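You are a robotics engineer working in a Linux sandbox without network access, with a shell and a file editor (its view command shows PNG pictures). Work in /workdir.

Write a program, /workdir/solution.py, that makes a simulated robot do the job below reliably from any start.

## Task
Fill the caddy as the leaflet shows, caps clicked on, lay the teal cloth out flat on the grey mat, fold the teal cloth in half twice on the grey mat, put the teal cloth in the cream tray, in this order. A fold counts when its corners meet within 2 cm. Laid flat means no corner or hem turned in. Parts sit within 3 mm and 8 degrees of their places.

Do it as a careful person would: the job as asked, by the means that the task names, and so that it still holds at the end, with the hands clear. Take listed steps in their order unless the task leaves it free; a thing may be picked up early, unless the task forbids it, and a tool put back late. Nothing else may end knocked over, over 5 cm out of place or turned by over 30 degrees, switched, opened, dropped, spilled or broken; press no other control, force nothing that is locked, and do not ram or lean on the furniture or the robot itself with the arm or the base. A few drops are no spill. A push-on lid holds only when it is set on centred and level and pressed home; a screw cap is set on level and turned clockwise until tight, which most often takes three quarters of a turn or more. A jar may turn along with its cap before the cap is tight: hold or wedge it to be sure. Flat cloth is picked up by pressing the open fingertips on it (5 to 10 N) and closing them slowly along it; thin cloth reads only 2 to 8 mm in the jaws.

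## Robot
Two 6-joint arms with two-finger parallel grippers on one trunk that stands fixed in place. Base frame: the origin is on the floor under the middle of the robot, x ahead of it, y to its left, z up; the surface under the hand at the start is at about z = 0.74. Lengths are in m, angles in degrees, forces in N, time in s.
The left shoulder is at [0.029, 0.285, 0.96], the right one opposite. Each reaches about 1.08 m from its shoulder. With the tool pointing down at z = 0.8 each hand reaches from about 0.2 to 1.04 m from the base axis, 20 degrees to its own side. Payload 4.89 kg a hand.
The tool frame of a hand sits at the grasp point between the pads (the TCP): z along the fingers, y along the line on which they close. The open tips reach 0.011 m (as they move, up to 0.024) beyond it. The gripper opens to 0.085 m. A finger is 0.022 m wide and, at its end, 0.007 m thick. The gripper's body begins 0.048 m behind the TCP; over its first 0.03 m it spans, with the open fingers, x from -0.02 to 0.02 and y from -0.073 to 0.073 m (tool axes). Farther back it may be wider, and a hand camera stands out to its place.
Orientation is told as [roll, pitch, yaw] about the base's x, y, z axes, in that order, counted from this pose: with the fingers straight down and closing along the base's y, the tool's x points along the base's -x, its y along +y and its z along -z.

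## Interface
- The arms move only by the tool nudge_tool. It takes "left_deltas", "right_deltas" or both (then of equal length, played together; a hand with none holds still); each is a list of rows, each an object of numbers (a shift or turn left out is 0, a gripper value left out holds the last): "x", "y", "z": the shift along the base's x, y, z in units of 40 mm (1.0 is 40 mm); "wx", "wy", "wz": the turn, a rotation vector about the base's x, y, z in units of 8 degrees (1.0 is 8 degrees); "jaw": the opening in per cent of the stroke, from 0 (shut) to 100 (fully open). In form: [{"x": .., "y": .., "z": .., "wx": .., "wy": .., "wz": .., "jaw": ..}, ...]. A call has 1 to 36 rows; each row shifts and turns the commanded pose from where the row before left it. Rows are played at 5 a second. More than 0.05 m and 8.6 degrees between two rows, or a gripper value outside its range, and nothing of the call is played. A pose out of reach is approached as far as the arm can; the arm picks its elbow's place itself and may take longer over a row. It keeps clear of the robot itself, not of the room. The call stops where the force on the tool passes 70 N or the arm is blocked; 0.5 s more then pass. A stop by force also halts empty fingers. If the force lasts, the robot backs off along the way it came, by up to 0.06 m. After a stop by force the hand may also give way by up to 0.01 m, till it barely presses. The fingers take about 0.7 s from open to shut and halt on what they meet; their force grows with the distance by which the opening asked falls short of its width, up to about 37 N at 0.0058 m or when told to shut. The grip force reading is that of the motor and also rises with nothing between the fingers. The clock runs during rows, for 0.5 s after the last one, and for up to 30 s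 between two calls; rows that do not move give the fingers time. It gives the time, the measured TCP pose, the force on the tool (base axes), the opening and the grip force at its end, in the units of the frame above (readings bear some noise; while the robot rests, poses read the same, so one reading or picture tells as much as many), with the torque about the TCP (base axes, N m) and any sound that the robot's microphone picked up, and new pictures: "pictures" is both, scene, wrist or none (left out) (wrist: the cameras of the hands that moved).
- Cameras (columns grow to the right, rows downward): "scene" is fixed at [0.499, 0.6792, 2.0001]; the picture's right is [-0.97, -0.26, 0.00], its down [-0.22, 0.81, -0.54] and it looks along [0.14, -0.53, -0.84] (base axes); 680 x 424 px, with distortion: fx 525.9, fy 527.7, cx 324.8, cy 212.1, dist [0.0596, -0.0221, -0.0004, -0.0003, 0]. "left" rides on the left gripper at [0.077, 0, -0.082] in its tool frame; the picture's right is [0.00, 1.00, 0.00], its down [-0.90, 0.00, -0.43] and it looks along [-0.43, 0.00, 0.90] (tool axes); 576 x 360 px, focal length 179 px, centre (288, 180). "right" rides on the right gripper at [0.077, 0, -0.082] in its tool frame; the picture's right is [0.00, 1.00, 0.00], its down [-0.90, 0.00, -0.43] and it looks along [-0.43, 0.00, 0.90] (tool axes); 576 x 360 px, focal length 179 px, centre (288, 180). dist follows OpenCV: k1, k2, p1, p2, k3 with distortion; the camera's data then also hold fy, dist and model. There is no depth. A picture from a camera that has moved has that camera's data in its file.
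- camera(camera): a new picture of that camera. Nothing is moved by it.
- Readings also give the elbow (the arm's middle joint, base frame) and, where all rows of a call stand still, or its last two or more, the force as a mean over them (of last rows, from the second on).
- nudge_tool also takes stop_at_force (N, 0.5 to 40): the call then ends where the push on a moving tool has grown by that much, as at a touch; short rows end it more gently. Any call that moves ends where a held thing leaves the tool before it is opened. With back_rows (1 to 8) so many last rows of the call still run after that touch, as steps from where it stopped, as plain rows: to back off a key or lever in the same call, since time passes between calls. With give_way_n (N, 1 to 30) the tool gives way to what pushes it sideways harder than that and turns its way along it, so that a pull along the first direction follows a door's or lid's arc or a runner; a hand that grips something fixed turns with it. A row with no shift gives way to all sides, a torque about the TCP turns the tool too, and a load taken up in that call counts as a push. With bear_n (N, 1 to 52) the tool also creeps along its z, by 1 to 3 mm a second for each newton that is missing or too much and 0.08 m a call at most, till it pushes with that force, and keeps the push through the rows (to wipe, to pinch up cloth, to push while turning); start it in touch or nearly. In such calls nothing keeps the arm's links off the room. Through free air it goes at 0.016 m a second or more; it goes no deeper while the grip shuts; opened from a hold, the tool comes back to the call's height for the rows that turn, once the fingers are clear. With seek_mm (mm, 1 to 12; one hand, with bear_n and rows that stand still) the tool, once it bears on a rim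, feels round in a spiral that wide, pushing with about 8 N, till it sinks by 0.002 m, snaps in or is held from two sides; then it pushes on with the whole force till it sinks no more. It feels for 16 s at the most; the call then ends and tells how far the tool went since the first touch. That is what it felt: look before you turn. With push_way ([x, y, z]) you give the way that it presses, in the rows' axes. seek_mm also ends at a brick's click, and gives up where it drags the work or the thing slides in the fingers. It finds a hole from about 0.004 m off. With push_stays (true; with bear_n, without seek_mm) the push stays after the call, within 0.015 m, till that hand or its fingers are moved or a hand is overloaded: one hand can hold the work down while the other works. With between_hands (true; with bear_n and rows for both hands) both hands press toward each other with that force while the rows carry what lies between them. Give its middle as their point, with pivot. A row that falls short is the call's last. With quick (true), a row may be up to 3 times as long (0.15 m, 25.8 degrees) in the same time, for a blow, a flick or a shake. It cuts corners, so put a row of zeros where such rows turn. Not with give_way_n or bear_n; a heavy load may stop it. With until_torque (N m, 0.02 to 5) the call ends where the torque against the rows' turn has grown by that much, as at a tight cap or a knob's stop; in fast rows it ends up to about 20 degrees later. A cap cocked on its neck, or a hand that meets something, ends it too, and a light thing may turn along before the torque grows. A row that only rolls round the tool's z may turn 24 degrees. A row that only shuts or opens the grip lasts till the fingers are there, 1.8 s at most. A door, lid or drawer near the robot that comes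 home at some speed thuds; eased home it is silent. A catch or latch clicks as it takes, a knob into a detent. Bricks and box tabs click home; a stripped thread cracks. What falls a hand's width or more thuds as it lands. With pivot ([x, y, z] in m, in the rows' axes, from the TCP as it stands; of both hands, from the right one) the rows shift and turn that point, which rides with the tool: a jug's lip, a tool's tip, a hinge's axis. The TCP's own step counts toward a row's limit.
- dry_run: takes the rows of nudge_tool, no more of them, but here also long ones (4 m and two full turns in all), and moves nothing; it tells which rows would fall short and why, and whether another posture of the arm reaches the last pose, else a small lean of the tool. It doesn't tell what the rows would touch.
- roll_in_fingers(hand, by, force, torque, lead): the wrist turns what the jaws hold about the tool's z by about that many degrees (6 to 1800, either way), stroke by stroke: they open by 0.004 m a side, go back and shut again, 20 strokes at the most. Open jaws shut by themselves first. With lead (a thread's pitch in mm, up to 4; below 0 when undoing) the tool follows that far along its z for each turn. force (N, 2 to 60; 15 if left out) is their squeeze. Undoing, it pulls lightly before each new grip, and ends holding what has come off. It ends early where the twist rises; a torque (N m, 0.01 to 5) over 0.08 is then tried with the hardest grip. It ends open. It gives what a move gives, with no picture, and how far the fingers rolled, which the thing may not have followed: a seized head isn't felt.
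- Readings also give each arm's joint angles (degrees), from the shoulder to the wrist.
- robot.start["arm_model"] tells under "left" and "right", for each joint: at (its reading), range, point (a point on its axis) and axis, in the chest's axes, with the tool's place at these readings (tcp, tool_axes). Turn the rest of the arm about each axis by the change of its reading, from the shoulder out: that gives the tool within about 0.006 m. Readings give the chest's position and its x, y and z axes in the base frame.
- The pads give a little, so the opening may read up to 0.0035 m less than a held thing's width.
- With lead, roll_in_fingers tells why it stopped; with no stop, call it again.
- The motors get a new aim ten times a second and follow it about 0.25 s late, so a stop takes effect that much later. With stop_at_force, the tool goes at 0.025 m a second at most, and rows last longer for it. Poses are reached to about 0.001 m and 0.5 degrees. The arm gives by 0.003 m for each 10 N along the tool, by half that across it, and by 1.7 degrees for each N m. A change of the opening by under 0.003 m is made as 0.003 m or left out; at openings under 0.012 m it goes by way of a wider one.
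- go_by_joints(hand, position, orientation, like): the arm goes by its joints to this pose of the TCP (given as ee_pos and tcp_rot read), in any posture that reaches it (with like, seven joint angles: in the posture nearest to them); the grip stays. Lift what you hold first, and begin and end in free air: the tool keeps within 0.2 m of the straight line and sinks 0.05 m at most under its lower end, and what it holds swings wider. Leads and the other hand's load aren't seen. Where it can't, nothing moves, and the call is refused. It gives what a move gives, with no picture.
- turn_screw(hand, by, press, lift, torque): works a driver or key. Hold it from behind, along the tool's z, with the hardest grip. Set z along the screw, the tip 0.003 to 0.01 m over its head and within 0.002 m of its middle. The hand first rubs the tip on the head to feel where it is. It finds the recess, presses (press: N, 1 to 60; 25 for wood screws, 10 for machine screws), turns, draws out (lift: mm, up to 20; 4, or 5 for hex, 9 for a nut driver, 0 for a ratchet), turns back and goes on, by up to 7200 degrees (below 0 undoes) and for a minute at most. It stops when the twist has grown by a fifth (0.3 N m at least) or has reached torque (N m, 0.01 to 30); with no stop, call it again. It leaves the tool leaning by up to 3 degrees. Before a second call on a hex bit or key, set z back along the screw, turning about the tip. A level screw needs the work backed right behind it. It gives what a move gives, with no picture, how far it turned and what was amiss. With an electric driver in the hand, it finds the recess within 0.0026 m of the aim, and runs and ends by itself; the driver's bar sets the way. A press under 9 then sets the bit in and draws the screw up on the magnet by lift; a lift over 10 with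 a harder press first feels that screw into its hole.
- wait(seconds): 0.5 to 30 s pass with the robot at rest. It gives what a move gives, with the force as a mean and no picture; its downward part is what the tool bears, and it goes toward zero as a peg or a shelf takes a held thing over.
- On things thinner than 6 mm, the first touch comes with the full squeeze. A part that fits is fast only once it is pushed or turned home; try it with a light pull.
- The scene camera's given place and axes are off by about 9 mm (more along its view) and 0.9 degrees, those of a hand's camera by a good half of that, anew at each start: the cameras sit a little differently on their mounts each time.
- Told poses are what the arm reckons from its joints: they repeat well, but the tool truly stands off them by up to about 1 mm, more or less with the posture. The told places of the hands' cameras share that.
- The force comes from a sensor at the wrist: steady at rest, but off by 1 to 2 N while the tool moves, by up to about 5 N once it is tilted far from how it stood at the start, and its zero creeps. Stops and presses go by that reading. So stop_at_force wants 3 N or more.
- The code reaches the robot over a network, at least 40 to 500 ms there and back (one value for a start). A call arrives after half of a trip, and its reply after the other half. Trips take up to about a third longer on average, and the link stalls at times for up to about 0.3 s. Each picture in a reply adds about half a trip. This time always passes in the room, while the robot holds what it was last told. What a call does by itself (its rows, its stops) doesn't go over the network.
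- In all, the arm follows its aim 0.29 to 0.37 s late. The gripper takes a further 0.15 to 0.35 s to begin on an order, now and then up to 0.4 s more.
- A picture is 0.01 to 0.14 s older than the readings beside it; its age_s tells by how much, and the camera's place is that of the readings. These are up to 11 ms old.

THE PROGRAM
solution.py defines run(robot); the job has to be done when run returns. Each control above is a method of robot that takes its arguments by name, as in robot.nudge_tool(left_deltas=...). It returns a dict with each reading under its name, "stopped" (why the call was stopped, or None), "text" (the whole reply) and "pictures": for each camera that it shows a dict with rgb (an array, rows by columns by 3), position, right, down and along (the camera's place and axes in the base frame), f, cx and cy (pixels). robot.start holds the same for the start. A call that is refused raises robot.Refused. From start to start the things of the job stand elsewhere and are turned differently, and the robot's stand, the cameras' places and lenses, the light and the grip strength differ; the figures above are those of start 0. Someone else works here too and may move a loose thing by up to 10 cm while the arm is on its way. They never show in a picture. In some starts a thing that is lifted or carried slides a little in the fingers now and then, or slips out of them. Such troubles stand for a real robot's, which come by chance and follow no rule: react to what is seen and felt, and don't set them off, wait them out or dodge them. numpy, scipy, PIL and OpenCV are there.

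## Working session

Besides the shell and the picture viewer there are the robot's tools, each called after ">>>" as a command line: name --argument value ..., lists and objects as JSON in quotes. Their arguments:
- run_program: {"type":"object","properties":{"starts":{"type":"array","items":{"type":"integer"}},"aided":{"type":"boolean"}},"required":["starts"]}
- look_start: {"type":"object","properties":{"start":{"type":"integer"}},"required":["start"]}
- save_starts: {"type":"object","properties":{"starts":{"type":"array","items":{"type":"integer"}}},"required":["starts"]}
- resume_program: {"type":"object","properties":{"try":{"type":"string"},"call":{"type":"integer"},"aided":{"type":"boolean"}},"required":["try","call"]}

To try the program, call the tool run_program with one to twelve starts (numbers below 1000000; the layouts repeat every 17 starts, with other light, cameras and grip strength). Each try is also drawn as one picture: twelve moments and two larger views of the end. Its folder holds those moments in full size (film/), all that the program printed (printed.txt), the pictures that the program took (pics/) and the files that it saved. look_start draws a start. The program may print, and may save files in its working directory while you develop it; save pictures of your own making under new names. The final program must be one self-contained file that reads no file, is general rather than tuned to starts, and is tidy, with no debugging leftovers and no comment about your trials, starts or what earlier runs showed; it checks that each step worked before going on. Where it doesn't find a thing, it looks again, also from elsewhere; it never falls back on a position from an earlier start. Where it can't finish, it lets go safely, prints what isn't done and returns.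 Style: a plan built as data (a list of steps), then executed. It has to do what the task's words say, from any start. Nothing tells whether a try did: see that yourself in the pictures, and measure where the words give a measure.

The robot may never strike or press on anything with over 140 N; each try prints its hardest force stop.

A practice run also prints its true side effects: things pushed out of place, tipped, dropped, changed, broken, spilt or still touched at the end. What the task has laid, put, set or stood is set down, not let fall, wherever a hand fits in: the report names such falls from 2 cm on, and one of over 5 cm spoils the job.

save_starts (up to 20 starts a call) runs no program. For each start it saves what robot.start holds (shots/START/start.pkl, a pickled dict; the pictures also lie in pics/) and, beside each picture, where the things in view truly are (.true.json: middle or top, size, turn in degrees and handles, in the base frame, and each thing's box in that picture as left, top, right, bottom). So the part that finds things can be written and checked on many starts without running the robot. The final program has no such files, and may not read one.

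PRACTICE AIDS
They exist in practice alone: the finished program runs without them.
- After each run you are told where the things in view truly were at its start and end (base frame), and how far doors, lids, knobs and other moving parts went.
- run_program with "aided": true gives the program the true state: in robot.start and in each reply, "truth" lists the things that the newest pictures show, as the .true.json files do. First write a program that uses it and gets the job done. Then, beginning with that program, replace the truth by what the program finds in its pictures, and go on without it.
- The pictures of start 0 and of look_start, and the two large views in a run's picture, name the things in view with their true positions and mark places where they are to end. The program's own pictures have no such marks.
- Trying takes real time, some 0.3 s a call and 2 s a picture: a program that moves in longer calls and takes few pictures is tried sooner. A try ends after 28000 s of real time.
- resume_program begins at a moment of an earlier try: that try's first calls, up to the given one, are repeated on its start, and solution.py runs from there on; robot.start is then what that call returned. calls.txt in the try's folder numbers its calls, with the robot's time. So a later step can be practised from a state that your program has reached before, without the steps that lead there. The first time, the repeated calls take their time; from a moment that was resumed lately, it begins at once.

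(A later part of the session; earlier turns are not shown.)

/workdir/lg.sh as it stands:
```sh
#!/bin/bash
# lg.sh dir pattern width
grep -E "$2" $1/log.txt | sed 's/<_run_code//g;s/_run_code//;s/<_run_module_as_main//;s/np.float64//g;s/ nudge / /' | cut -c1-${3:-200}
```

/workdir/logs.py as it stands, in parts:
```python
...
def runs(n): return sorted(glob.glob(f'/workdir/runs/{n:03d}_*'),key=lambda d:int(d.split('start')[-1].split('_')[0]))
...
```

>>> run_program --starts '[0,1,2,3,4,5,6,8,9,10,15,16]' --aided true

```text
start 0: the program ran to its end; ended at 168 s after 81 calls; force stops 0; side effects: none; picture: runs/025_start0/film.png
truly, at the start (base frame, m): screen spray bottle middle [0.654, -0.381, 0.782], turned 124.0 degrees; alcohol bottle middle [0.73, -0.501, 0.777], turned -164.0 degrees; lens polish bottle middle [0.801, -0.609, 0.773], turned 133.0 degrees; swab tube middle [0.616, -0.477, 0.767], turned 176.0 degrees; air blower middle [0.594, -0.42, 0.781], turned 178.0 degrees; lens brush middle [0.623, -0.571, 0.775], turned 166.0 degrees; cleaning putty pot middle [0.713, -0.299, 0.761], turned -2.0 degrees; blue bottle cap middle [0.676, -0.571, 0.75], turned -111.0 degrees; red bottle cap middle [0.653, -0.274, 0.75], turned -124.0 degrees; green bottle cap middle [0.721, -0.375, 0.75], turned 146.0 degrees; teal cloth middle [0.644, 0.278, 0.756], its own corners [[0.587, 0.367, 0.769], [0.637, 0.315, 0.741], [0.737, 0.243, 0.741], [0.649, 0.371, 0.741]], 27% lying open; grey mat top [0.783, -0.035, 0.742], turned -90.0 degrees; cream tray top [0.931, 0.306, 0.744], turned -95.0 degrees; cleaning caddy middle [0.866, -0.375, 0.75], turned -90.0 degrees; cream tray middle [0.931, 0.306, 0.751], turned -95.0 degrees
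truly, at the end (base frame, m): screen spray bottle middle [0.654, -0.381, 0.782], turned 124.0 degrees; alcohol bottle middle [0.73, -0.501, 0.777], turned -164.0 degrees; swab tube middle [0.616, -0.477, 0.767], turned 176.0 degrees; air blower middle [0.594, -0.42, 0.781], turned 178.0 degrees; lens brush middle [0.623, -0.571, 0.775], turned 166.0 degrees; cleaning putty pot middle [0.713, -0.299, 0.761], turned -2.0 degrees; blue bottle cap middle [0.676, -0.571, 0.75], turned -111.0 degrees; red bottle cap middle [0.653, -0.274, 0.75], turned -124.0 degrees; green bottle cap middle [0.721, -0.375, 0.75], turned 146.0 degrees; teal cloth middle [0.67, -0.032, 0.742], its own corners [[0.522, 0.085, 0.699], [0.784, 0.133, 0.743], [0.841, -0.138, 0.748], [0.557, -0.196, 0.75]], 93% lying open; grey mat top [0.783, -0.035, 0.742], turned -90.0 degrees; cream tray top [0.931, 0.306, 0.744], turned -95.0 degrees; cleaning caddy middle [0.866, -0.375, 0.75], turned -90.0 degrees; leaflet middle [1.093, -0.217, 0.873], turned -102.0 degrees; cream tray middle [0.931, 0.306, 0.751], turned -95.0 degrees
real 357

start 1: the program ran to its end; ended at 52 s after 25 calls; force stops 0; side effects: none; picture: runs/025_start1/film.png
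truly, at the start (base frame, m): screen spray bottle middle [0.72, -0.309, 0.782], turned -141.0 degrees; alcohol bottle middle [0.753, -0.386, 0.777], turned 63.0 degrees; lens polish bottle middle [0.852, -0.617, 0.773], turned -88.0 degrees; swab tube middle [0.757, -0.55, 0.767], turned -73.0 degrees; air blower middle [0.771, -0.476, 0.781], turned 168.0 degrees; lens brush middle [0.827, -0.538, 0.775], turned 104.0 degrees; cleaning putty pot middle [0.82, -0.338, 0.761], turned -85.0 degrees; blue bottle cap middle [0.784, -0.614, 0.75], turned -25.0 degrees; red bottle cap middle [0.69, -0.569, 0.75], turned -149.0 degrees; green bottle cap middle [0.668, -0.312, 0.75], turned 175.0 degrees; teal cloth middle [0.767, 0.227, 0.765], its own corners [[0.713, 0.309, 0.766], [0.773, 0.249, 0.741], [0.869, 0.161, 0.745], [0.732, 0.287, 0.782]], 20% lying open; grey mat top [0.883, -0.085, 0.742], turned -90.0 degrees; cream tray top [1.049, 0.277, 0.744], turned -102.0 degrees
truly, at the end (base frame, m): screen spray bottle middle [0.72, -0.309, 0.782], turned -141.0 degrees; alcohol bottle middle [0.753, -0.386, 0.777], turned 63.0 degrees; lens polish bottle middle [0.852, -0.617, 0.773], turned -88.0 degrees; swab tube middle [0.757, -0.55, 0.767], turned -73.0 degrees; air blower middle [0.771, -0.476, 0.781], turned 168.0 degrees; lens brush middle [0.827, -0.538, 0.775], turned 104.0 degrees; cleaning putty pot middle [0.82, -0.338, 0.761], turned -85.0 degrees; blue bottle cap middle [0.784, -0.614, 0.75], turned -25.0 degrees; red bottle cap middle [0.69, -0.569, 0.75], turned -149.0 degrees; green bottle cap middle [0.668, -0.312, 0.75], turned 175.0 degrees; teal cloth middle [0.823, -0.001, 0.757], its own corners [[0.896, -0.164, 0.747], [0.718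, -0.061, 0.743], [0.834, 0.135, 0.817], [0.778, -0.079, 0.751]], 45% lying open; grey mat top [0.883, -0.085, 0.742], turned -90.0 degrees; cream tray top [1.049, 0.277, 0.744], turned -102.0 degrees; cleaning caddy middle [0.966, -0.425, 0.75], turned -90.0 degrees; cream tray middle [1.049, 0.277, 0.751], turned -102.0 degrees
CRASH             ~~~~~^^^^^^^^^^^^^
  File "solution.py", line 1154, in trail
    carry(place, 0.03, **{hand: [over(-0.14, 0.37), over(0.17, 0.08), over(0.22, 0.07)]})
    ~~~~~^^^^^^^^^^^^^^^^^^^^^^^^^^^^^^^^^^^^^^^^^^^^^^^^^^^^^^^^^^^^^^^^^^^^^^^^^^^^^^^^
  File "solution.py", line 1093, in carry
    raise Lost("the cloth slipped from the fingers")
<run_path>.Lost: the cloth slipped from the fingers

real 85

start 2: the program ran to its end; ended at 209 s after 100 calls; force stops 0; side effects: none; picture: runs/025_start2/film.png
truly, at the start (base frame, m): screen spray bottle middle [0.646, -0.407, 0.782], turned -18.0 degrees; alcohol bottle middle [0.717, -0.392, 0.777], turned 152.0 degrees; lens polish bottle middle [0.716, -0.291, 0.773], turned -61.0 degrees; swab tube middle [0.741, -0.191, 0.767], turned 85.0 degrees; air blower middle [0.65, -0.312, 0.781], turned 30.0 degrees; lens brush middle [0.824, -0.183, 0.775], turned -124.0 degrees; cleaning putty pot middle [0.663, -0.192, 0.761], turned 73.0 degrees; blue bottle cap middle [0.902, -0.496, 0.75], turned -165.0 degrees; red bottle cap middle [0.752, -0.46, 0.75], turned 34.0 degrees; green bottle cap middle [0.803, -0.252, 0.75], turned -170.0 degrees; teal cloth middle [0.736, 0.402, 0.758], its own corners [[0.654, 0.459, 0.766], [0.722, 0.438, 0.741], [0.812, 0.331, 0.742], [0.713, 0.489, 0.744]], 23% lying open; grey mat top [0.833, 0.065, 0.742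], turned -90.0 degrees; cream tray top [0.995, 0.4, 0.744], turned -98.0 degrees; cleaning caddy middle [0.916, -0.275, 0.75], turned -90.0 degrees
truly, at the end (base frame, m): lens polish bottle middle [0.716, -0.291, 0.773], turned -61.0 degrees; swab tube middle [0.741, -0.191, 0.767], turned 85.0 degrees; air blower middle [0.65, -0.312, 0.781], turned 30.0 degrees; lens brush middle [0.824, -0.183, 0.775], turned -124.0 degrees; cleaning putty pot middle [0.663, -0.192, 0.761], turned 73.0 degrees; blue bottle cap middle [0.902, -0.496, 0.75], turned -165.0 degrees; red bottle cap middle [0.752, -0.46, 0.75], turned 34.0 degrees; green bottle cap middle [0.803, -0.252, 0.75], turned -170.0 degrees; teal cloth middle [0.78, 0.058, 0.744], its own corners [[0.937, 0.19, 0.746], [0.903, -0.088, 0.743], [0.624, -0.076, 0.741], [0.643, 0.206, 0.743]], 94% lying open; grey mat top [0.833, 0.065, 0.742], turned -90.0 degrees; cream tray top [0.995, 0.4, 0.744], turned -98.0 degrees; cleaning caddy middle [0.916, -0.275, 0.75], turned -90.0 degrees; leaflet middle [1.16, -0.184, 0.873], turned -91.0 degrees; cream tray middle [0.995, 0.4, 0.751], turned -98.0 degrees
real 434

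start 3: the program ran to its end; ended at 181 s after 85 calls; force stops 0; side effects: none; picture: runs/025_start3/film.png
truly, at the start (base frame, m): screen spray bottle middle [0.772, -0.375, 0.782], turned 143.0 degrees; alcohol bottle middle [0.735, -0.279, 0.777], turned 78.0 degrees; lens polish bottle middle [0.691, -0.362, 0.773], turned 37.0 degrees; swab tube middle [0.892, -0.569, 0.767], turned -48.0 degrees; air blower middle [0.727, -0.447, 0.781], turned -86.0 degrees; lens brush middle [0.683, -0.307, 0.775], turned -26.0 degrees; cleaning putty pot middle [0.629, -0.23, 0.761], turned 98.0 degrees; blue bottle cap middle [0.744, -0.525, 0.75], turned -5.0 degrees; red bottle cap middle [0.817, -0.449, 0.75], turned 125.0 degrees; green bottle cap middle [0.637, -0.335, 0.75], turned -133.0 degrees; teal cloth middle [0.73, 0.28, 0.765], its own corners [[0.668, 0.359, 0.746], [0.735, 0.299, 0.741], [0.822, 0.249, 0.742], [0.703, 0.342, 0.765]], 18% lying open; grey mat top [0.833, -0.035, 0.742], turned -90.0 degrees; cream tray top [1.031, 0.293, 0.744], turned -89.0 degrees
truly, at the end (base frame, m): screen spray bottle middle [0.772, -0.375, 0.782], turned 143.0 degrees; alcohol bottle middle [0.735, -0.279, 0.777], turned 78.0 degrees; lens polish bottle middle [0.691, -0.362, 0.773], turned 37.0 degrees; swab tube middle [0.892, -0.569, 0.767], turned -48.0 degrees; air blower middle [0.727, -0.447, 0.781], turned -86.0 degrees; lens brush middle [0.683, -0.307, 0.775], turned -26.0 degrees; cleaning putty pot middle [0.629, -0.23, 0.761], turned 98.0 degrees; blue bottle cap middle [0.744, -0.525, 0.75], turned -5.0 degrees; red bottle cap middle [0.817, -0.449, 0.75], turned 125.0 degrees; green bottle cap middle [0.637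, -0.335, 0.75], turned -133.0 degrees; teal cloth middle [0.764, -0.045, 0.744], its own corners [[0.604, -0.178, 0.744], [0.894, -0.194, 0.752], [0.923, 0.089, 0.752], [0.63, 0.107, 0.741]], 98% lying open; grey mat top [0.833, -0.035, 0.742], turned -90.0 degrees; cream tray top [1.031, 0.293, 0.744], turned -89.0 degrees; cleaning caddy middle [0.916, -0.375, 0.75], turned -90.0 degrees; leaflet middle [1.164, -0.127, 0.873], turned -91.0 degrees; cream tray middle [1.031, 0.293, 0.751], turned -89.0 degrees
real 378

start 4: the program ran to its end; ended at 200 s after 92 calls; force stops 0; side effects: sc cloth is still touched; picture: runs/025_start4/film.png
truly, at the start (base frame, m): screen spray bottle middle [0.605, -0.544, 0.782], turned -16.0 degrees; alcohol bottle middle [0.644, -0.381, 0.777], turned 86.0 degrees; lens polish bottle middle [0.634, -0.453, 0.773], turned 63.0 degrees; swab tube middle [0.633, -0.329, 0.767], turned 48.0 degrees; air blower middle [0.554, -0.341, 0.781], turned 177.0 degrees; lens brush middle [0.701, -0.356, 0.775], turned -13.0 degrees; cleaning putty pot middle [0.706, -0.259, 0.761], turned 42.0 degrees; blue bottle cap middle [0.798, -0.48, 0.75], turned -111.0 degrees; red bottle cap middle [0.539, -0.264, 0.75], turned -1.0 degrees; green bottle cap middle [0.638, -0.216, 0.75], turned 46.0 degrees; teal cloth middle [0.581, 0.279, 0.766], its own corners [[0.528, 0.359, 0.77], [0.591, 0.319, 0.741], [0.659, 0.253, 0.744], [0.553, 0.342, 0.765]], 18% lying open; grey mat top [0.733, 0.015, 0.742], turned -90.0 degrees; cream tray top [0.863, 0.361, 0.744], turned -89.0 degrees; cleaning caddy middle [0.816, -0.325, 0.75], turned -90.0 degrees; cream tray middle [0.863, 0.361, 0.751], turned -89.0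 degrees
truly, at the end (base frame, m): screen spray bottle middle [0.605, -0.544, 0.782], turned -16.0 degrees; alcohol bottle middle [0.644, -0.381, 0.777], turned 86.0 degrees; lens polish bottle middle [0.634, -0.453, 0.773], turned 63.0 degrees; swab tube middle [0.633, -0.329, 0.767], turned 48.0 degrees; air blower middle [0.554, -0.341, 0.781], turned 177.0 degrees; lens brush middle [0.701, -0.356, 0.775], turned -13.0 degrees; cleaning putty pot middle [0.706, -0.259, 0.761], turned 42.0 degrees; blue bottle cap middle [0.798, -0.48, 0.75], turned -111.0 degrees; red bottle cap middle [0.539, -0.264, 0.75], turned -1.0 degrees; teal cloth middle [0.637, 0.137, 0.753], its own corners [[0.626, 0.008, 0.743], [0.617, 0.014, 0.77], [0.594, 0.268, 0.743], [0.694, 0.165, 0.743]], 38% lying open; grey mat top [0.733, 0.015, 0.742], turned -90.0 degrees; cream tray top [0.863, 0.361, 0.744], turned -89.0 degrees; cream tray middle [0.863, 0.361, 0.751], turned -89.0 degrees; cleaning caddy middle [0.816, -0.325, 0.75], turned -90.0 degrees
CRASH Traceback (most recent call last):
  File "solution.py", line 1318, in run
    try: _run(SPY)
         ~~~~^^^^^
  File "solution.py", line 1267, in run
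    take_diagonal(place,'left')
    ~~~~~~~~~~~~~^^^^^^^^^^^^^^
  File "solution.py", line 1202, in take_diagonal
    raise Lost("the cloth doesn't hang out to its length")
<run_path>.Lost: the cloth doesn't hang out to its length

real 454

start 5: the program ran to its end; ended at 176 s after 83 calls; force stops 0; side effects: none; picture: runs/025_start5/film.png
truly, at the start (base frame, m): screen spray bottle middle [0.743, -0.333, 0.782], turned 13.0 degrees; alcohol bottle middle [0.811, -0.322, 0.777], turned 167.0 degrees; lens polish bottle middle [0.717, -0.506, 0.773], turned -28.0 degrees; swab tube middle [0.867, -0.52, 0.767], turned 122.0 degrees; air blower middle [0.781, -0.56, 0.781], turned 139.0 degrees; lens brush middle [0.755, -0.389, 0.775], turned -7.0 degrees; cleaning putty pot middle [0.656, -0.282, 0.761], turned -2.0 degrees; blue bottle cap middle [0.652, -0.392, 0.75], turned -123.0 degrees; red bottle cap middle [0.647, -0.466, 0.75], turned -33.0 degrees; green bottle cap middle [0.824, -0.263, 0.75], turned -74.0 degrees; teal cloth middle [0.689, 0.223, 0.764], its own corners [[0.62, 0.293, 0.744], [0.69, 0.248, 0.741], [0.764, 0.205, 0.741], [0.67, 0.3, 0.76]], 19% lying open; grey mat top [0.833, -0.035, 0.742], turned -90.0 degrees; cream tray top [1.012, 0.296, 0.744], turned -83.0 degrees; cleaning caddy middle [0.916, -0.375, 0.75], turned -90.0 degrees
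truly, at the end (base frame, m): screen spray bottle middle [0.743, -0.333, 0.782], turned 13.0 degrees; alcohol bottle middle [0.811, -0.322, 0.777], turned 167.0 degrees; lens polish bottle middle [0.717, -0.506, 0.773], turned -28.0 degrees; swab tube middle [0.867, -0.52, 0.767], turned 122.0 degrees; air blower middle [0.781, -0.56, 0.781], turned 139.0 degrees; lens brush middle [0.755, -0.389, 0.775], turned -7.0 degrees; cleaning putty pot middle [0.656, -0.282, 0.761], turned -2.0 degrees; blue bottle cap middle [0.652, -0.392, 0.75], turned -123.0 degrees; red bottle cap middle [0.647, -0.466, 0.75], turned -33.0 degrees; green bottle cap middle [0.824, -0.263, 0.75], turned -74.0 degrees; teal cloth middle [0.771, -0.05, 0.744], its own corners [[0.932, 0.076, 0.746], [0.892, -0.2, 0.743], [0.611, -0.176, 0.741], [0.636, 0.106, 0.742]], 95% lying open; grey mat top [0.833, -0.035, 0.742], turned -90.0 degrees; cream tray top [1.012, 0.296, 0.744], turned -83.0 degrees; cleaning caddy middle [0.916, -0.375, 0.75], turned -90.0 degrees; leaflet middle [1.141, -0.192, 0.873], turned -94.0 degrees; cream tray middle [1.012, 0.296, 0.751], turned -83.0 degrees
real 371

start 6: the program ran to its end; ended at 111 s after 60 calls; force stops 0; side effects: sc cloth on the floor; picture: runs/025_start6/film.png
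truly, at the start (base frame, m): screen spray bottle middle [0.807, -0.356, 0.782], turned 97.0 degrees; alcohol bottle middle [0.812, -0.21, 0.777], turned -8.0 degrees; lens polish bottle middle [0.758, -0.285, 0.773], turned -44.0 degrees; swab tube middle [0.841, -0.509, 0.767], turned -12.0 degrees; air blower middle [0.659, -0.441, 0.781], turned 175.0 degrees; lens brush middle [0.788, -0.559, 0.775], turned -22.0 degrees; cleaning putty pot middle [0.667, -0.505, 0.761], turned 120.0 degrees; blue bottle cap middle [0.654, -0.317, 0.75], turned 66.0 degrees; red bottle cap middle [0.807, -0.459, 0.75], turned 38.0 degrees; green bottle cap middle [0.701, -0.299, 0.75], turned 94.0 degrees; teal cloth middle [0.691, 0.324, 0.757], its own corners [[0.619, 0.401, 0.771], [0.673, 0.343, 0.741], [0.772, 0.308, 0.741], [0.677, 0.413, 0.741]], 27% lying open; grey mat top [0.833, 0.015, 0.742], turned -90.0 degrees; cream tray top [0.978, 0.345, 0.744], turned -100.0 degrees; cleaning caddy middle [0.916, -0.325, 0.75], turned -90.0 degrees
truly, at the end (base frame, m): screen spray bottle middle [0.807, -0.356, 0.782], turned 97.0 degrees; alcohol bottle middle [0.812, -0.21, 0.777], turned -8.0 degrees; lens polish bottle middle [0.758, -0.285, 0.773], turned -44.0 degrees; swab tube middle [0.841, -0.509, 0.767], turned -12.0 degrees; air blower middle [0.659, -0.441, 0.781], turned 175.0 degrees; lens brush middle [0.788, -0.559, 0.775], turned -22.0 degrees; cleaning putty pot middle [0.667, -0.505, 0.761], turned 120.0 degrees; blue bottle cap middle [0.654, -0.317, 0.75], turned 66.0 degrees; red bottle cap middle [0.807, -0.459, 0.75], turned 38.0 degrees; green bottle cap middle [0.701, -0.299, 0.75], turned 94.0 degrees; teal cloth middle [0.577, -0.167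, 0.016], its own corners [[0.57, -0.008, 0.001], [0.524, -0.224, 0.015], [0.528, -0.316, 0.007], [0.556, -0.239, 0.001]], 30% lying open; grey mat top [0.833, 0.015, 0.742], turned -90.0 degrees; cream tray top [0.978, 0.345, 0.744], turned -100.0 degrees; cleaning caddy middle [0.916, -0.325, 0.75], turned -90.0 degrees; leaflet middle [1.135, -0.154, 0.873], turned -90.0 degrees; cream tray middle [0.978, 0.345, 0.751], turned -100.0 degrees
CRASH w(place,'edge'); c=corners(o)
  File "solution.py", line 1231, in overview
    o=see_cloth(place,[view],place.spot(0,0)); t=SPY.truth.get('teal cloth',{}); note(name,round(o.area,4),t.get('own_corners'),t.get('lies_open'),t.get('top_z'))
                                                                                                 ^^^^^^
AttributeError: 'NoneType' object has no attribute 'area'

real 254

start 8: the program ran to its end; ended at 152 s after 71 calls; force stops 0; side effects: none; picture: runs/025_start8/film.png
truly, at the start (base frame, m): screen spray bottle middle [0.785, -0.343, 0.782], turned -62.0 degrees; alcohol bottle middle [0.856, -0.514, 0.777], turned 78.0 degrees; lens polish bottle middle [0.646, -0.267, 0.773], turned -85.0 degrees; swab tube middle [0.712, -0.507, 0.767], turned 25.0 degrees; air blower middle [0.697, -0.333, 0.781], turned 85.0 degrees; lens brush middle [0.766, -0.425, 0.775], turned 35.0 degrees; cleaning putty pot middle [0.773, -0.256, 0.761], turned 165.0 degrees; blue bottle cap middle [0.628, -0.136, 0.75], turned -42.0 degrees; red bottle cap middle [0.638, -0.411, 0.75], turned -86.0 degrees; green bottle cap middle [0.777, -0.557, 0.75], turned 3.0 degrees; teal cloth middle [0.698, 0.256, 0.763], its own corners [[0.655, 0.339, 0.751], [0.707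, 0.288, 0.741], [0.795, 0.211, 0.746], [0.652, 0.33, 0.761]], 21% lying open; grey mat top [0.833, 0.015, 0.742], turned -90.0 degrees; cream tray top [0.995, 0.37, 0.744], turned -91.0 degrees; cleaning caddy middle [0.916, -0.325, 0.75], turned -90.0 degrees
truly, at the end (base frame, m): screen spray bottle middle [0.785, -0.343, 0.782], turned -62.0 degrees; alcohol bottle middle [0.856, -0.514, 0.777], turned 78.0 degrees; lens polish bottle middle [0.646, -0.267, 0.773], turned -85.0 degrees; swab tube middle [0.712, -0.507, 0.767], turned 25.0 degrees; air blower middle [0.697, -0.333, 0.781], turned 85.0 degrees; lens brush middle [0.766, -0.425, 0.775], turned 35.0 degrees; cleaning putty pot middle [0.773, -0.256, 0.761], turned 165.0 degrees; blue bottle cap middle [0.628, -0.137, 0.75], turned -43.0 degrees; red bottle cap middle [0.638, -0.411, 0.75], turned -86.0 degrees; green bottle cap middle [0.777, -0.557, 0.75], turned 3.0 degrees; teal cloth middle [0.779, 0.016, 0.747], its own corners [[0.941, -0.09, 0.743], [0.647, -0.115, 0.743], [0.626, 0.089, 0.741], [0.901, 0.053, 0.743]], 70% lying open; grey mat top [0.833, 0.015, 0.742], turned -90.0 degrees; cream tray top [0.995, 0.37, 0.744], turned -91.0 degrees; cleaning caddy middle [0.916, -0.325, 0.75], turned -90.0 degrees; cream tray middle [0.995, 0.37, 0.751], turned -91.0 degrees
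real 332

start 9: the program ran to its end; ended at 133 s after 65 calls; force stops 0; side effects: sc cloth is still touched; picture: runs/025_start9/film.png
truly, at the start (base frame, m): screen spray bottle middle [0.751, -0.272, 0.782], turned -121.0 degrees; alcohol bottle middle [0.712, -0.367, 0.777], turned 155.0 degrees; lens polish bottle middle [0.605, -0.204, 0.773], turned 103.0 degrees; swab tube middle [0.634, -0.461, 0.767], turned 117.0 degrees; air blower middle [0.828, -0.5, 0.781], turned 37.0 degrees; lens brush middle [0.622, -0.34, 0.775], turned 50.0 degrees; cleaning putty pot middle [0.659, -0.265, 0.761], turned -142.0 degrees; blue bottle cap middle [0.733, -0.207, 0.75], turned 71.0 degrees; red bottle cap middle [0.677, -0.196, 0.75], turned -13.0 degrees; green bottle cap middle [0.776, -0.369, 0.75], turned -93.0 degrees; teal cloth middle [0.647, 0.339, 0.765], its own corners [[0.576, 0.415, 0.757], [0.645, 0.382, 0.741], [0.709, 0.347, 0.741], [0.615, 0.407, 0.779]], 17% lying open; grey mat top [0.783, 0.065, 0.742], turned -90.0 degrees; cream tray top [0.999, 0.407, 0.744], turned -116.0 degrees; cleaning caddy middle [0.866, -0.275, 0.75], turned -90.0 degrees; leaflet middle [1.086, -0.177, 0.873], turned -101.0 degrees
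truly, at the end (base frame, m): screen spray bottle middle [0.751, -0.272, 0.782], turned -121.0 degrees; lens polish bottle middle [0.605, -0.204, 0.773], turned 103.0 degrees; air blower middle [0.828, -0.5, 0.781], turned 37.0 degrees; blue bottle cap middle [0.733, -0.207, 0.75], turned 71.0 degrees; red bottle cap middle [0.677, -0.196, 0.75], turned -13.0 degrees; green bottle cap middle [0.776, -0.369, 0.75], turned -93.0 degrees; teal cloth middle [0.664, 0.165, 0.763], its own corners [[0.676, -0.017, 0.743], [0.661, 0.078, 0.752], [0.725, 0.332, 0.813], [0.693, 0.179, 0.747]], 30% lying open; grey mat top [0.783, 0.065, 0.742], turned -90.0 degrees; cream tray top [0.999, 0.407, 0.744], turned -116.0 degrees; cream tray middle [0.999, 0.407, 0.751], turned -116.0 degrees; cleaning caddy middle [0.866, -0.275, 0.75], turned -90.0 degrees
CRASH  _run(SPY)
         ~~~~^^^^^
  File "solution.py", line 1267, in run
    take_diagonal(place,'left')
    ~~~~~~~~~~~~~^^^^^^^^^^^^^^
  File "solution.py", line 1196, in take_diagonal
    take_tip(place, OTHER[hand], tip)
    ~~~~~~~~^^^^^^^^^^^^^^^^^^^^^^^^^
  File "solution.py", line 1135, in take_tip
    raise Lost("the cloth can't be pinched up")
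<run_path>.Lost: the cloth can't be pinched up

real 286

start 10: the program ran to its end; ended at 326 s after 134 calls; force stops 0; side effects: none; picture: runs/025_start10/film.png
truly, at the start (base frame, m): screen spray bottle middle [0.743, -0.486, 0.782], turned 3.0 degrees; alcohol bottle middle [0.676, -0.164, 0.777], turned -158.0 degrees; lens polish bottle middle [0.702, -0.321, 0.773], turned 51.0 degrees; swab tube middle [0.689, -0.421, 0.767], turned 135.0 degrees; air blower middle [0.522, -0.279, 0.781], turned -37.0 degrees; lens brush middle [0.606, -0.316, 0.775], turned 105.0 degrees; cleaning putty pot middle [0.595, -0.215, 0.761], turned -142.0 degrees; blue bottle cap middle [0.598, -0.396, 0.75], turned -140.0 degrees; red bottle cap middle [0.542, -0.376, 0.75], turned 25.0 degrees; green bottle cap middle [0.581, -0.151, 0.75], turned -156.0 degrees; teal cloth middle [0.611, 0.397, 0.763], its own corners [[0.53, 0.443, 0.763], [0.61, 0.407, 0.741], [0.709, 0.412, 0.744], [0.563, 0.445, 0.756]], 20% lying open; grey mat top [0.733, 0.065, 0.742], turned -90.0 degrees; cream tray top [0.98, 0.382, 0.744], turned -105.0 degrees; cleaning caddy middle [0.816, -0.275, 0.75], turned -90.0 degrees
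truly, at the end (base frame, m): screen spray bottle middle [0.743, -0.486, 0.782], turned 3.0 degrees; alcohol bottle middle [0.68, -0.17, 0.777], turned -145.0 degrees; lens polish bottle middle [0.702, -0.321, 0.773], turned 51.0 degrees; swab tube middle [0.689, -0.421, 0.767], turned 135.0 degrees; air blower middle [0.522, -0.279, 0.781], turned -37.0 degrees; lens brush middle [0.606, -0.316, 0.775], turned 105.0 degrees; cleaning putty pot middle [0.595, -0.215, 0.761], turned -142.0 degrees; red bottle cap middle [0.542, -0.376, 0.75], turned 25.0 degrees; green bottle cap middle [0.581, -0.151, 0.75], turned -156.0 degrees; teal cloth middle [0.679, 0.056, 0.744], its own corners [[0.822, -0.086, 0.743], [0.527, -0.075, 0.741], [0.535, 0.205, 0.743], [0.803, 0.172, 0.743]], 95% lying open; grey mat top [0.733, 0.065, 0.742], turned -90.0 degrees; cream tray top [0.98, 0.382, 0.744], turned -105.0 degrees; cleaning caddy middle [0.816, -0.275, 0.75], turned -90.0 degrees; leaflet middle [1.079, -0.158, 0.873], turned -90.0 degrees; cream tray middle [0.98, 0.382, 0.751], turned -105.0 degrees
real 665

start 15: the program ran to its end; ended at 167 s after 80 calls; force stops 0; side effects: none; picture: runs/025_start15/film.png
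truly, at the start (base frame, m): screen spray bottle middle [0.516, -0.259, 0.782], turned 153.0 degrees; alcohol bottle middle [0.475, -0.084, 0.777], turned 68.0 degrees; lens polish bottle middle [0.594, -0.261, 0.773], turned -44.0 degrees; swab tube middle [0.649, -0.192, 0.767], turned 93.0 degrees; air blower middle [0.717, -0.451, 0.781], turned -179.0 degrees; lens brush middle [0.558, -0.411, 0.775], turned -10.0 degrees; cleaning putty pot middle [0.575, -0.472, 0.761], turned 35.0 degrees; blue bottle cap middle [0.666, -0.3, 0.75], turned 0.0 degrees; red bottle cap middle [0.572, -0.205, 0.75], turned -3.0 degrees; green bottle cap middle [0.584, -0.161, 0.75], turned -105.0 degrees; teal cloth middle [0.571, 0.354, 0.757], its own corners [[0.522, 0.441, 0.771], [0.561, 0.385, 0.741], [0.692, 0.29, 0.747], [0.561, 0.447, 0.745]], 28% lying open; grey mat top [0.683, 0.065, 0.742], turned -90.0 degrees; cream tray top [0.846, 0.428, 0.744], turned -86.0 degrees; cleaning caddy middle [0.766, -0.275, 0.75], turned -90.0 degrees; cream tray middle [0.846, 0.428, 0.751], turned -86.0 degrees
truly, at the end (base frame, m): screen spray bottle middle [0.516, -0.259, 0.782], turned 153.0 degrees; alcohol bottle middle [0.478, -0.085, 0.777], turned 61.0 degrees; lens polish bottle middle [0.594, -0.261, 0.773], turned -44.0 degrees; swab tube middle [0.649, -0.192, 0.767], turned 93.0 degrees; air blower middle [0.717, -0.451, 0.781], turned -179.0 degrees; blue bottle cap middle [0.666, -0.3, 0.75], turned 0.0 degrees; red bottle cap middle [0.572, -0.205, 0.75], turned -3.0 degrees; green bottle cap middle [0.584, -0.161, 0.75], turned -105.0 degrees; teal cloth middle [0.653, 0.05, 0.75], its own corners [[0.811, -0.059, 0.743], [0.758, 0.166, 0.747],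 [0.5, 0.174, 0.75], [0.522, -0.073, 0.753]], 76% lying open; grey mat top [0.683, 0.065, 0.742], turned -90.0 degrees; cream tray top [0.846, 0.428, 0.744], turned -86.0 degrees; leaflet middle [1.011, -0.029, 0.873], turned -93.0 degrees; cleaning caddy middle [0.766, -0.275, 0.75], turned -90.0 degrees; cream tray middle [0.846, 0.428, 0.751], turned -86.0 degrees
real 376

start 16: the program ran to its end; ended at 36 s after 24 calls; force stops 0; side effects: sc cloth is still touched; picture: runs/025_start16/film.png
truly, at the start (base frame, m): screen spray bottle middle [0.4, -0.202, 0.782], turned 111.0 degrees; alcohol bottle middle [0.39, -0.542, 0.777], turned 146.0 degrees; lens polish bottle middle [0.33, -0.411, 0.773], turned -72.0 degrees; swab tube middle [0.537, -0.507, 0.767], turned 158.0 degrees; air blower middle [0.447, -0.273, 0.781], turned 55.0 degrees; lens brush middle [0.607, -0.514, 0.775], turned -146.0 degrees; cleaning putty pot middle [0.455, -0.348, 0.761], turned -37.0 degrees; blue bottle cap middle [0.315, -0.317, 0.75], turned 83.0 degrees; red bottle cap middle [0.287, -0.209, 0.75], turned -22.0 degrees; green bottle cap middle [0.336, -0.254, 0.75], turned -61.0 degrees; teal cloth middle [0.345, 0.333, 0.761], its own corners [[0.3, 0.419, 0.748], [0.362, 0.371, 0.741], [0.435, 0.283, 0.745], [0.291, 0.372, 0.749]], 20% lying open; grey mat top [0.483, 0.015, 0.742], turned -90.0 degrees; cream tray top [0.646, 0.337, 0.744], turned -107.0 degrees; cleaning caddy middle [0.566, -0.325, 0.75], turned -90.0 degrees; cream tray middle [0.646, 0.337, 0.751], turned -107.0 degrees; leaflet middle [0.808, -0.093, 0.873], turned -87.0 degrees
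truly, at the end (base frame, m): screen spray bottle middle [0.4, -0.202, 0.782], turned 111.0 degrees; alcohol bottle middle [0.39, -0.542, 0.777], turned 146.0 degrees; lens polish bottle middle [0.33, -0.411, 0.773], turned -72.0 degrees; air blower middle [0.447, -0.273, 0.781], turned 55.0 degrees; lens brush middle [0.607, -0.514, 0.775], turned -146.0 degrees; cleaning putty pot middle [0.455, -0.348, 0.761], turned -37.0 degrees; blue bottle cap middle [0.315, -0.317, 0.75], turned 83.0 degrees; red bottle cap middle [0.287, -0.209, 0.75], turned -22.0 degrees; green bottle cap middle [0.336, -0.254, 0.75], turned -61.0 degrees; teal cloth middle [0.387, -0.094, 0.98], its own corners [[0.375, -0.059, 1.12], [0.403, -0.051, 0.898], [0.428, -0.064, 0.804], [0.349, -0.12, 0.92]], 11% lying open; grey mat top [0.483, 0.015, 0.742], turned -90.0 degrees; cream tray top [0.646, 0.337, 0.744], turned -107.0 degrees; cleaning caddy middle [0.566, -0.325, 0.75], turned -90.0 degrees
CRASH ion.py", line 1153, in trail
    carry(place, **{hand: [tips_over(place, hand, tips_of(rig, hand), 0.2, axes), over(-0.14, 0.41)]}, still=2)
    ~~~~~^^^^^^^^^^^^^^^^^^^^^^^^^^^^^^^^^^^^^^^^^^^^^^^^^^^^^^^^^^^^^^^^^^^^^^^^^^^^^^^^^^^^^^^^^^^^^^^^^^^^^^
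  File "solution.py", line 1093, in carry
    raise Lost("the cloth slipped from the fingers")
<run_path>.Lost: the cloth slipped from the fingers

real 65
```

```bash
cd /workdir; for s in 0 1 2 3 4 5 6 8 9 10 15 16; do echo "== $s: $(./lg.sh runs/025_start$s '^# [0-9]+ (gaps|trail|stretch|held)|left the tool|reach|blocked' 400 | sed -E "s/^# [0-9]+ //; s/^([0-9]+) .*(left the tool|out of reach|blocked).*/\1:\2/; s/[{}']//g; s/gaps (left|right): 0.00/g/; s/ ?([lr]): /\1/g" | tr '\n' ';')"; done; cat > sheet.py <<'E'
import sys,glob,logs
import cv2,numpy as np
# sheet.py RUN pattern cols size [starts] : one row (or more) per start
n=int(sys.argv[1]); pat=sys.argv[2]; cols=int(sys.argv[3]); sz=int(sys.argv[4]); only=sys.argv[5:]
ims=[]; flow=pat.endswith('+'); pat=pat.rstrip('+')
for d in logs.runs(n):
    s=d.split('start')[-1]
    if only and s not in only: continue
    fs=sorted(f for p in pat.split(',') for f in glob.glob(d+'/[0-9][0-9][0-9][0-9]_'+p+'.png'))
    for f in fs:
        im=cv2.imread(f); k=sz/max(im.shape[:2]); im=cv2.resize(im,None,fx=k,fy=k,interpolation=cv2.INTER_AREA); t=np.zeros((sz,sz,3),np.uint8); t[:im.shape[0],:im.shape[1]]=im[:sz,:sz]
        cv2.putText(t,s+' '+f.split('/')[-1][:-4].lstrip('0'),(2,11),0,.4,(0,255,255)); ims.append(t)
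    while len(ims)%cols and not flow: ims.append(np.zeros((sz,sz,3),np.uint8))
while len(ims)%cols: ims.append(np.zeros((sz,sz,3),np.uint8))
cv2.imwrite('v/a.png',np.vstack([np.hstack(ims[i:i+cols]) for i in range(0,len(ims),cols)]))
E
python3 sheet.py 25 'trail,triangle,hang,edge,laid' 8 200 0 2 3 4 5 6 8 9 15
```

```text
== 0: g32;trail 0.32 51l(0, 25);g2;trail 0.337 69r(2, 46);g17;stretch 0.294 1.2 -0.0;g2;stretch 0.229 1.8 -0.2;heldl(0, 71),r(3, 32);78:left the tool;79:out of reach;
== 1: g12;
== 2: g38;trail 0.127 77l(0, 72);g26;trail 0.326 95r(1, 50);g19;trail 0.361 93l(3, 31);g19;stretch 0.327 1.2 0.3;75:left the tool;gaps right: 0.0;g26;stretch 0.206 1.2 0.1;heldl(3, 30),r(2, 22);97:left the tool;98:out of reach;
== 3: g48;trail 0.15 95l(3, 72);g19;trail 0.345 96r(1, 32);g19;stretch 0.3 1.0 -0.0;60:left the tool;gaps right: 0.0;g24;stretch 0.211 2.5 -0.0;heldl(3, 31),r(0, 38);82:left the tool;
== 4: g29;trail 0.206 91l(2, 46);g67;trail 0.25 144r(1, 33);g41;trail 0.249 94l(3, 73);g41;trail 0.255 109r(1, 32);g2;trail 0.268 90l(2, 71);g29;
== 5: g76;trail 0.317 106l(3, 49);g23;trail 0.333 57r(1, 31);g23;stretch 0.29 0.9 -0.2;60:left the tool;gaps right: 0.0;g23;stretch 0.182 1.6 -0.3;heldl(3, 34),r(2, 25);80:left the tool;
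== 6: g21;trail 0.342 64l(0, 35);g17;stretch 0.335 1.6 0.3;g23;stretch 0.224 1.3 0.1;heldl(0, 31),r(3, 17);
== 8: g16;trail 0.345 89l(2, 59);32:left the tool;gaps right: 0.0;g16;stretch 0.292 0.9 0.3;g19;stretch 0.206 3.0 0.1;heldl(2, 42),r(1, 30);65:out of reach;
== 9: g92;trail 0.205 73l(2, 76);g16;trail 0.307 104r(1, 93);g32;trail 0.349 88l(2, 36);60:left the tool;gaps right: 0.0;65:left the tool;gaps right: 0.0;
== 10: g2;trail 0.258 89l(2, 77);g23;trail 0.316 92r(0, 51);g23;trail 0.319 68l(2, 16);64:left the tool;gaps right: 0.0;g23;trail 0.327 99r(0, 38);g2;trail 0.349 85l(2, 44);g23;stretch 0.33 1.1 -0.4;109:left the tool;gaps right: 0.0;g2;stretch 0.207 1.6 0.1;heldl(2, 44),r(1, 30);131:left the tool;
== 15: g24;trail 0.296 77l(2, 42);g24;trail 0.34 84r(0, 52);g29;stretch 0.318 0.9 0.3;g24;stretch 0.182 3.4 0.6;heldl(2, 38),r(3, 45);77:left the tool;
== 16: g07;
```

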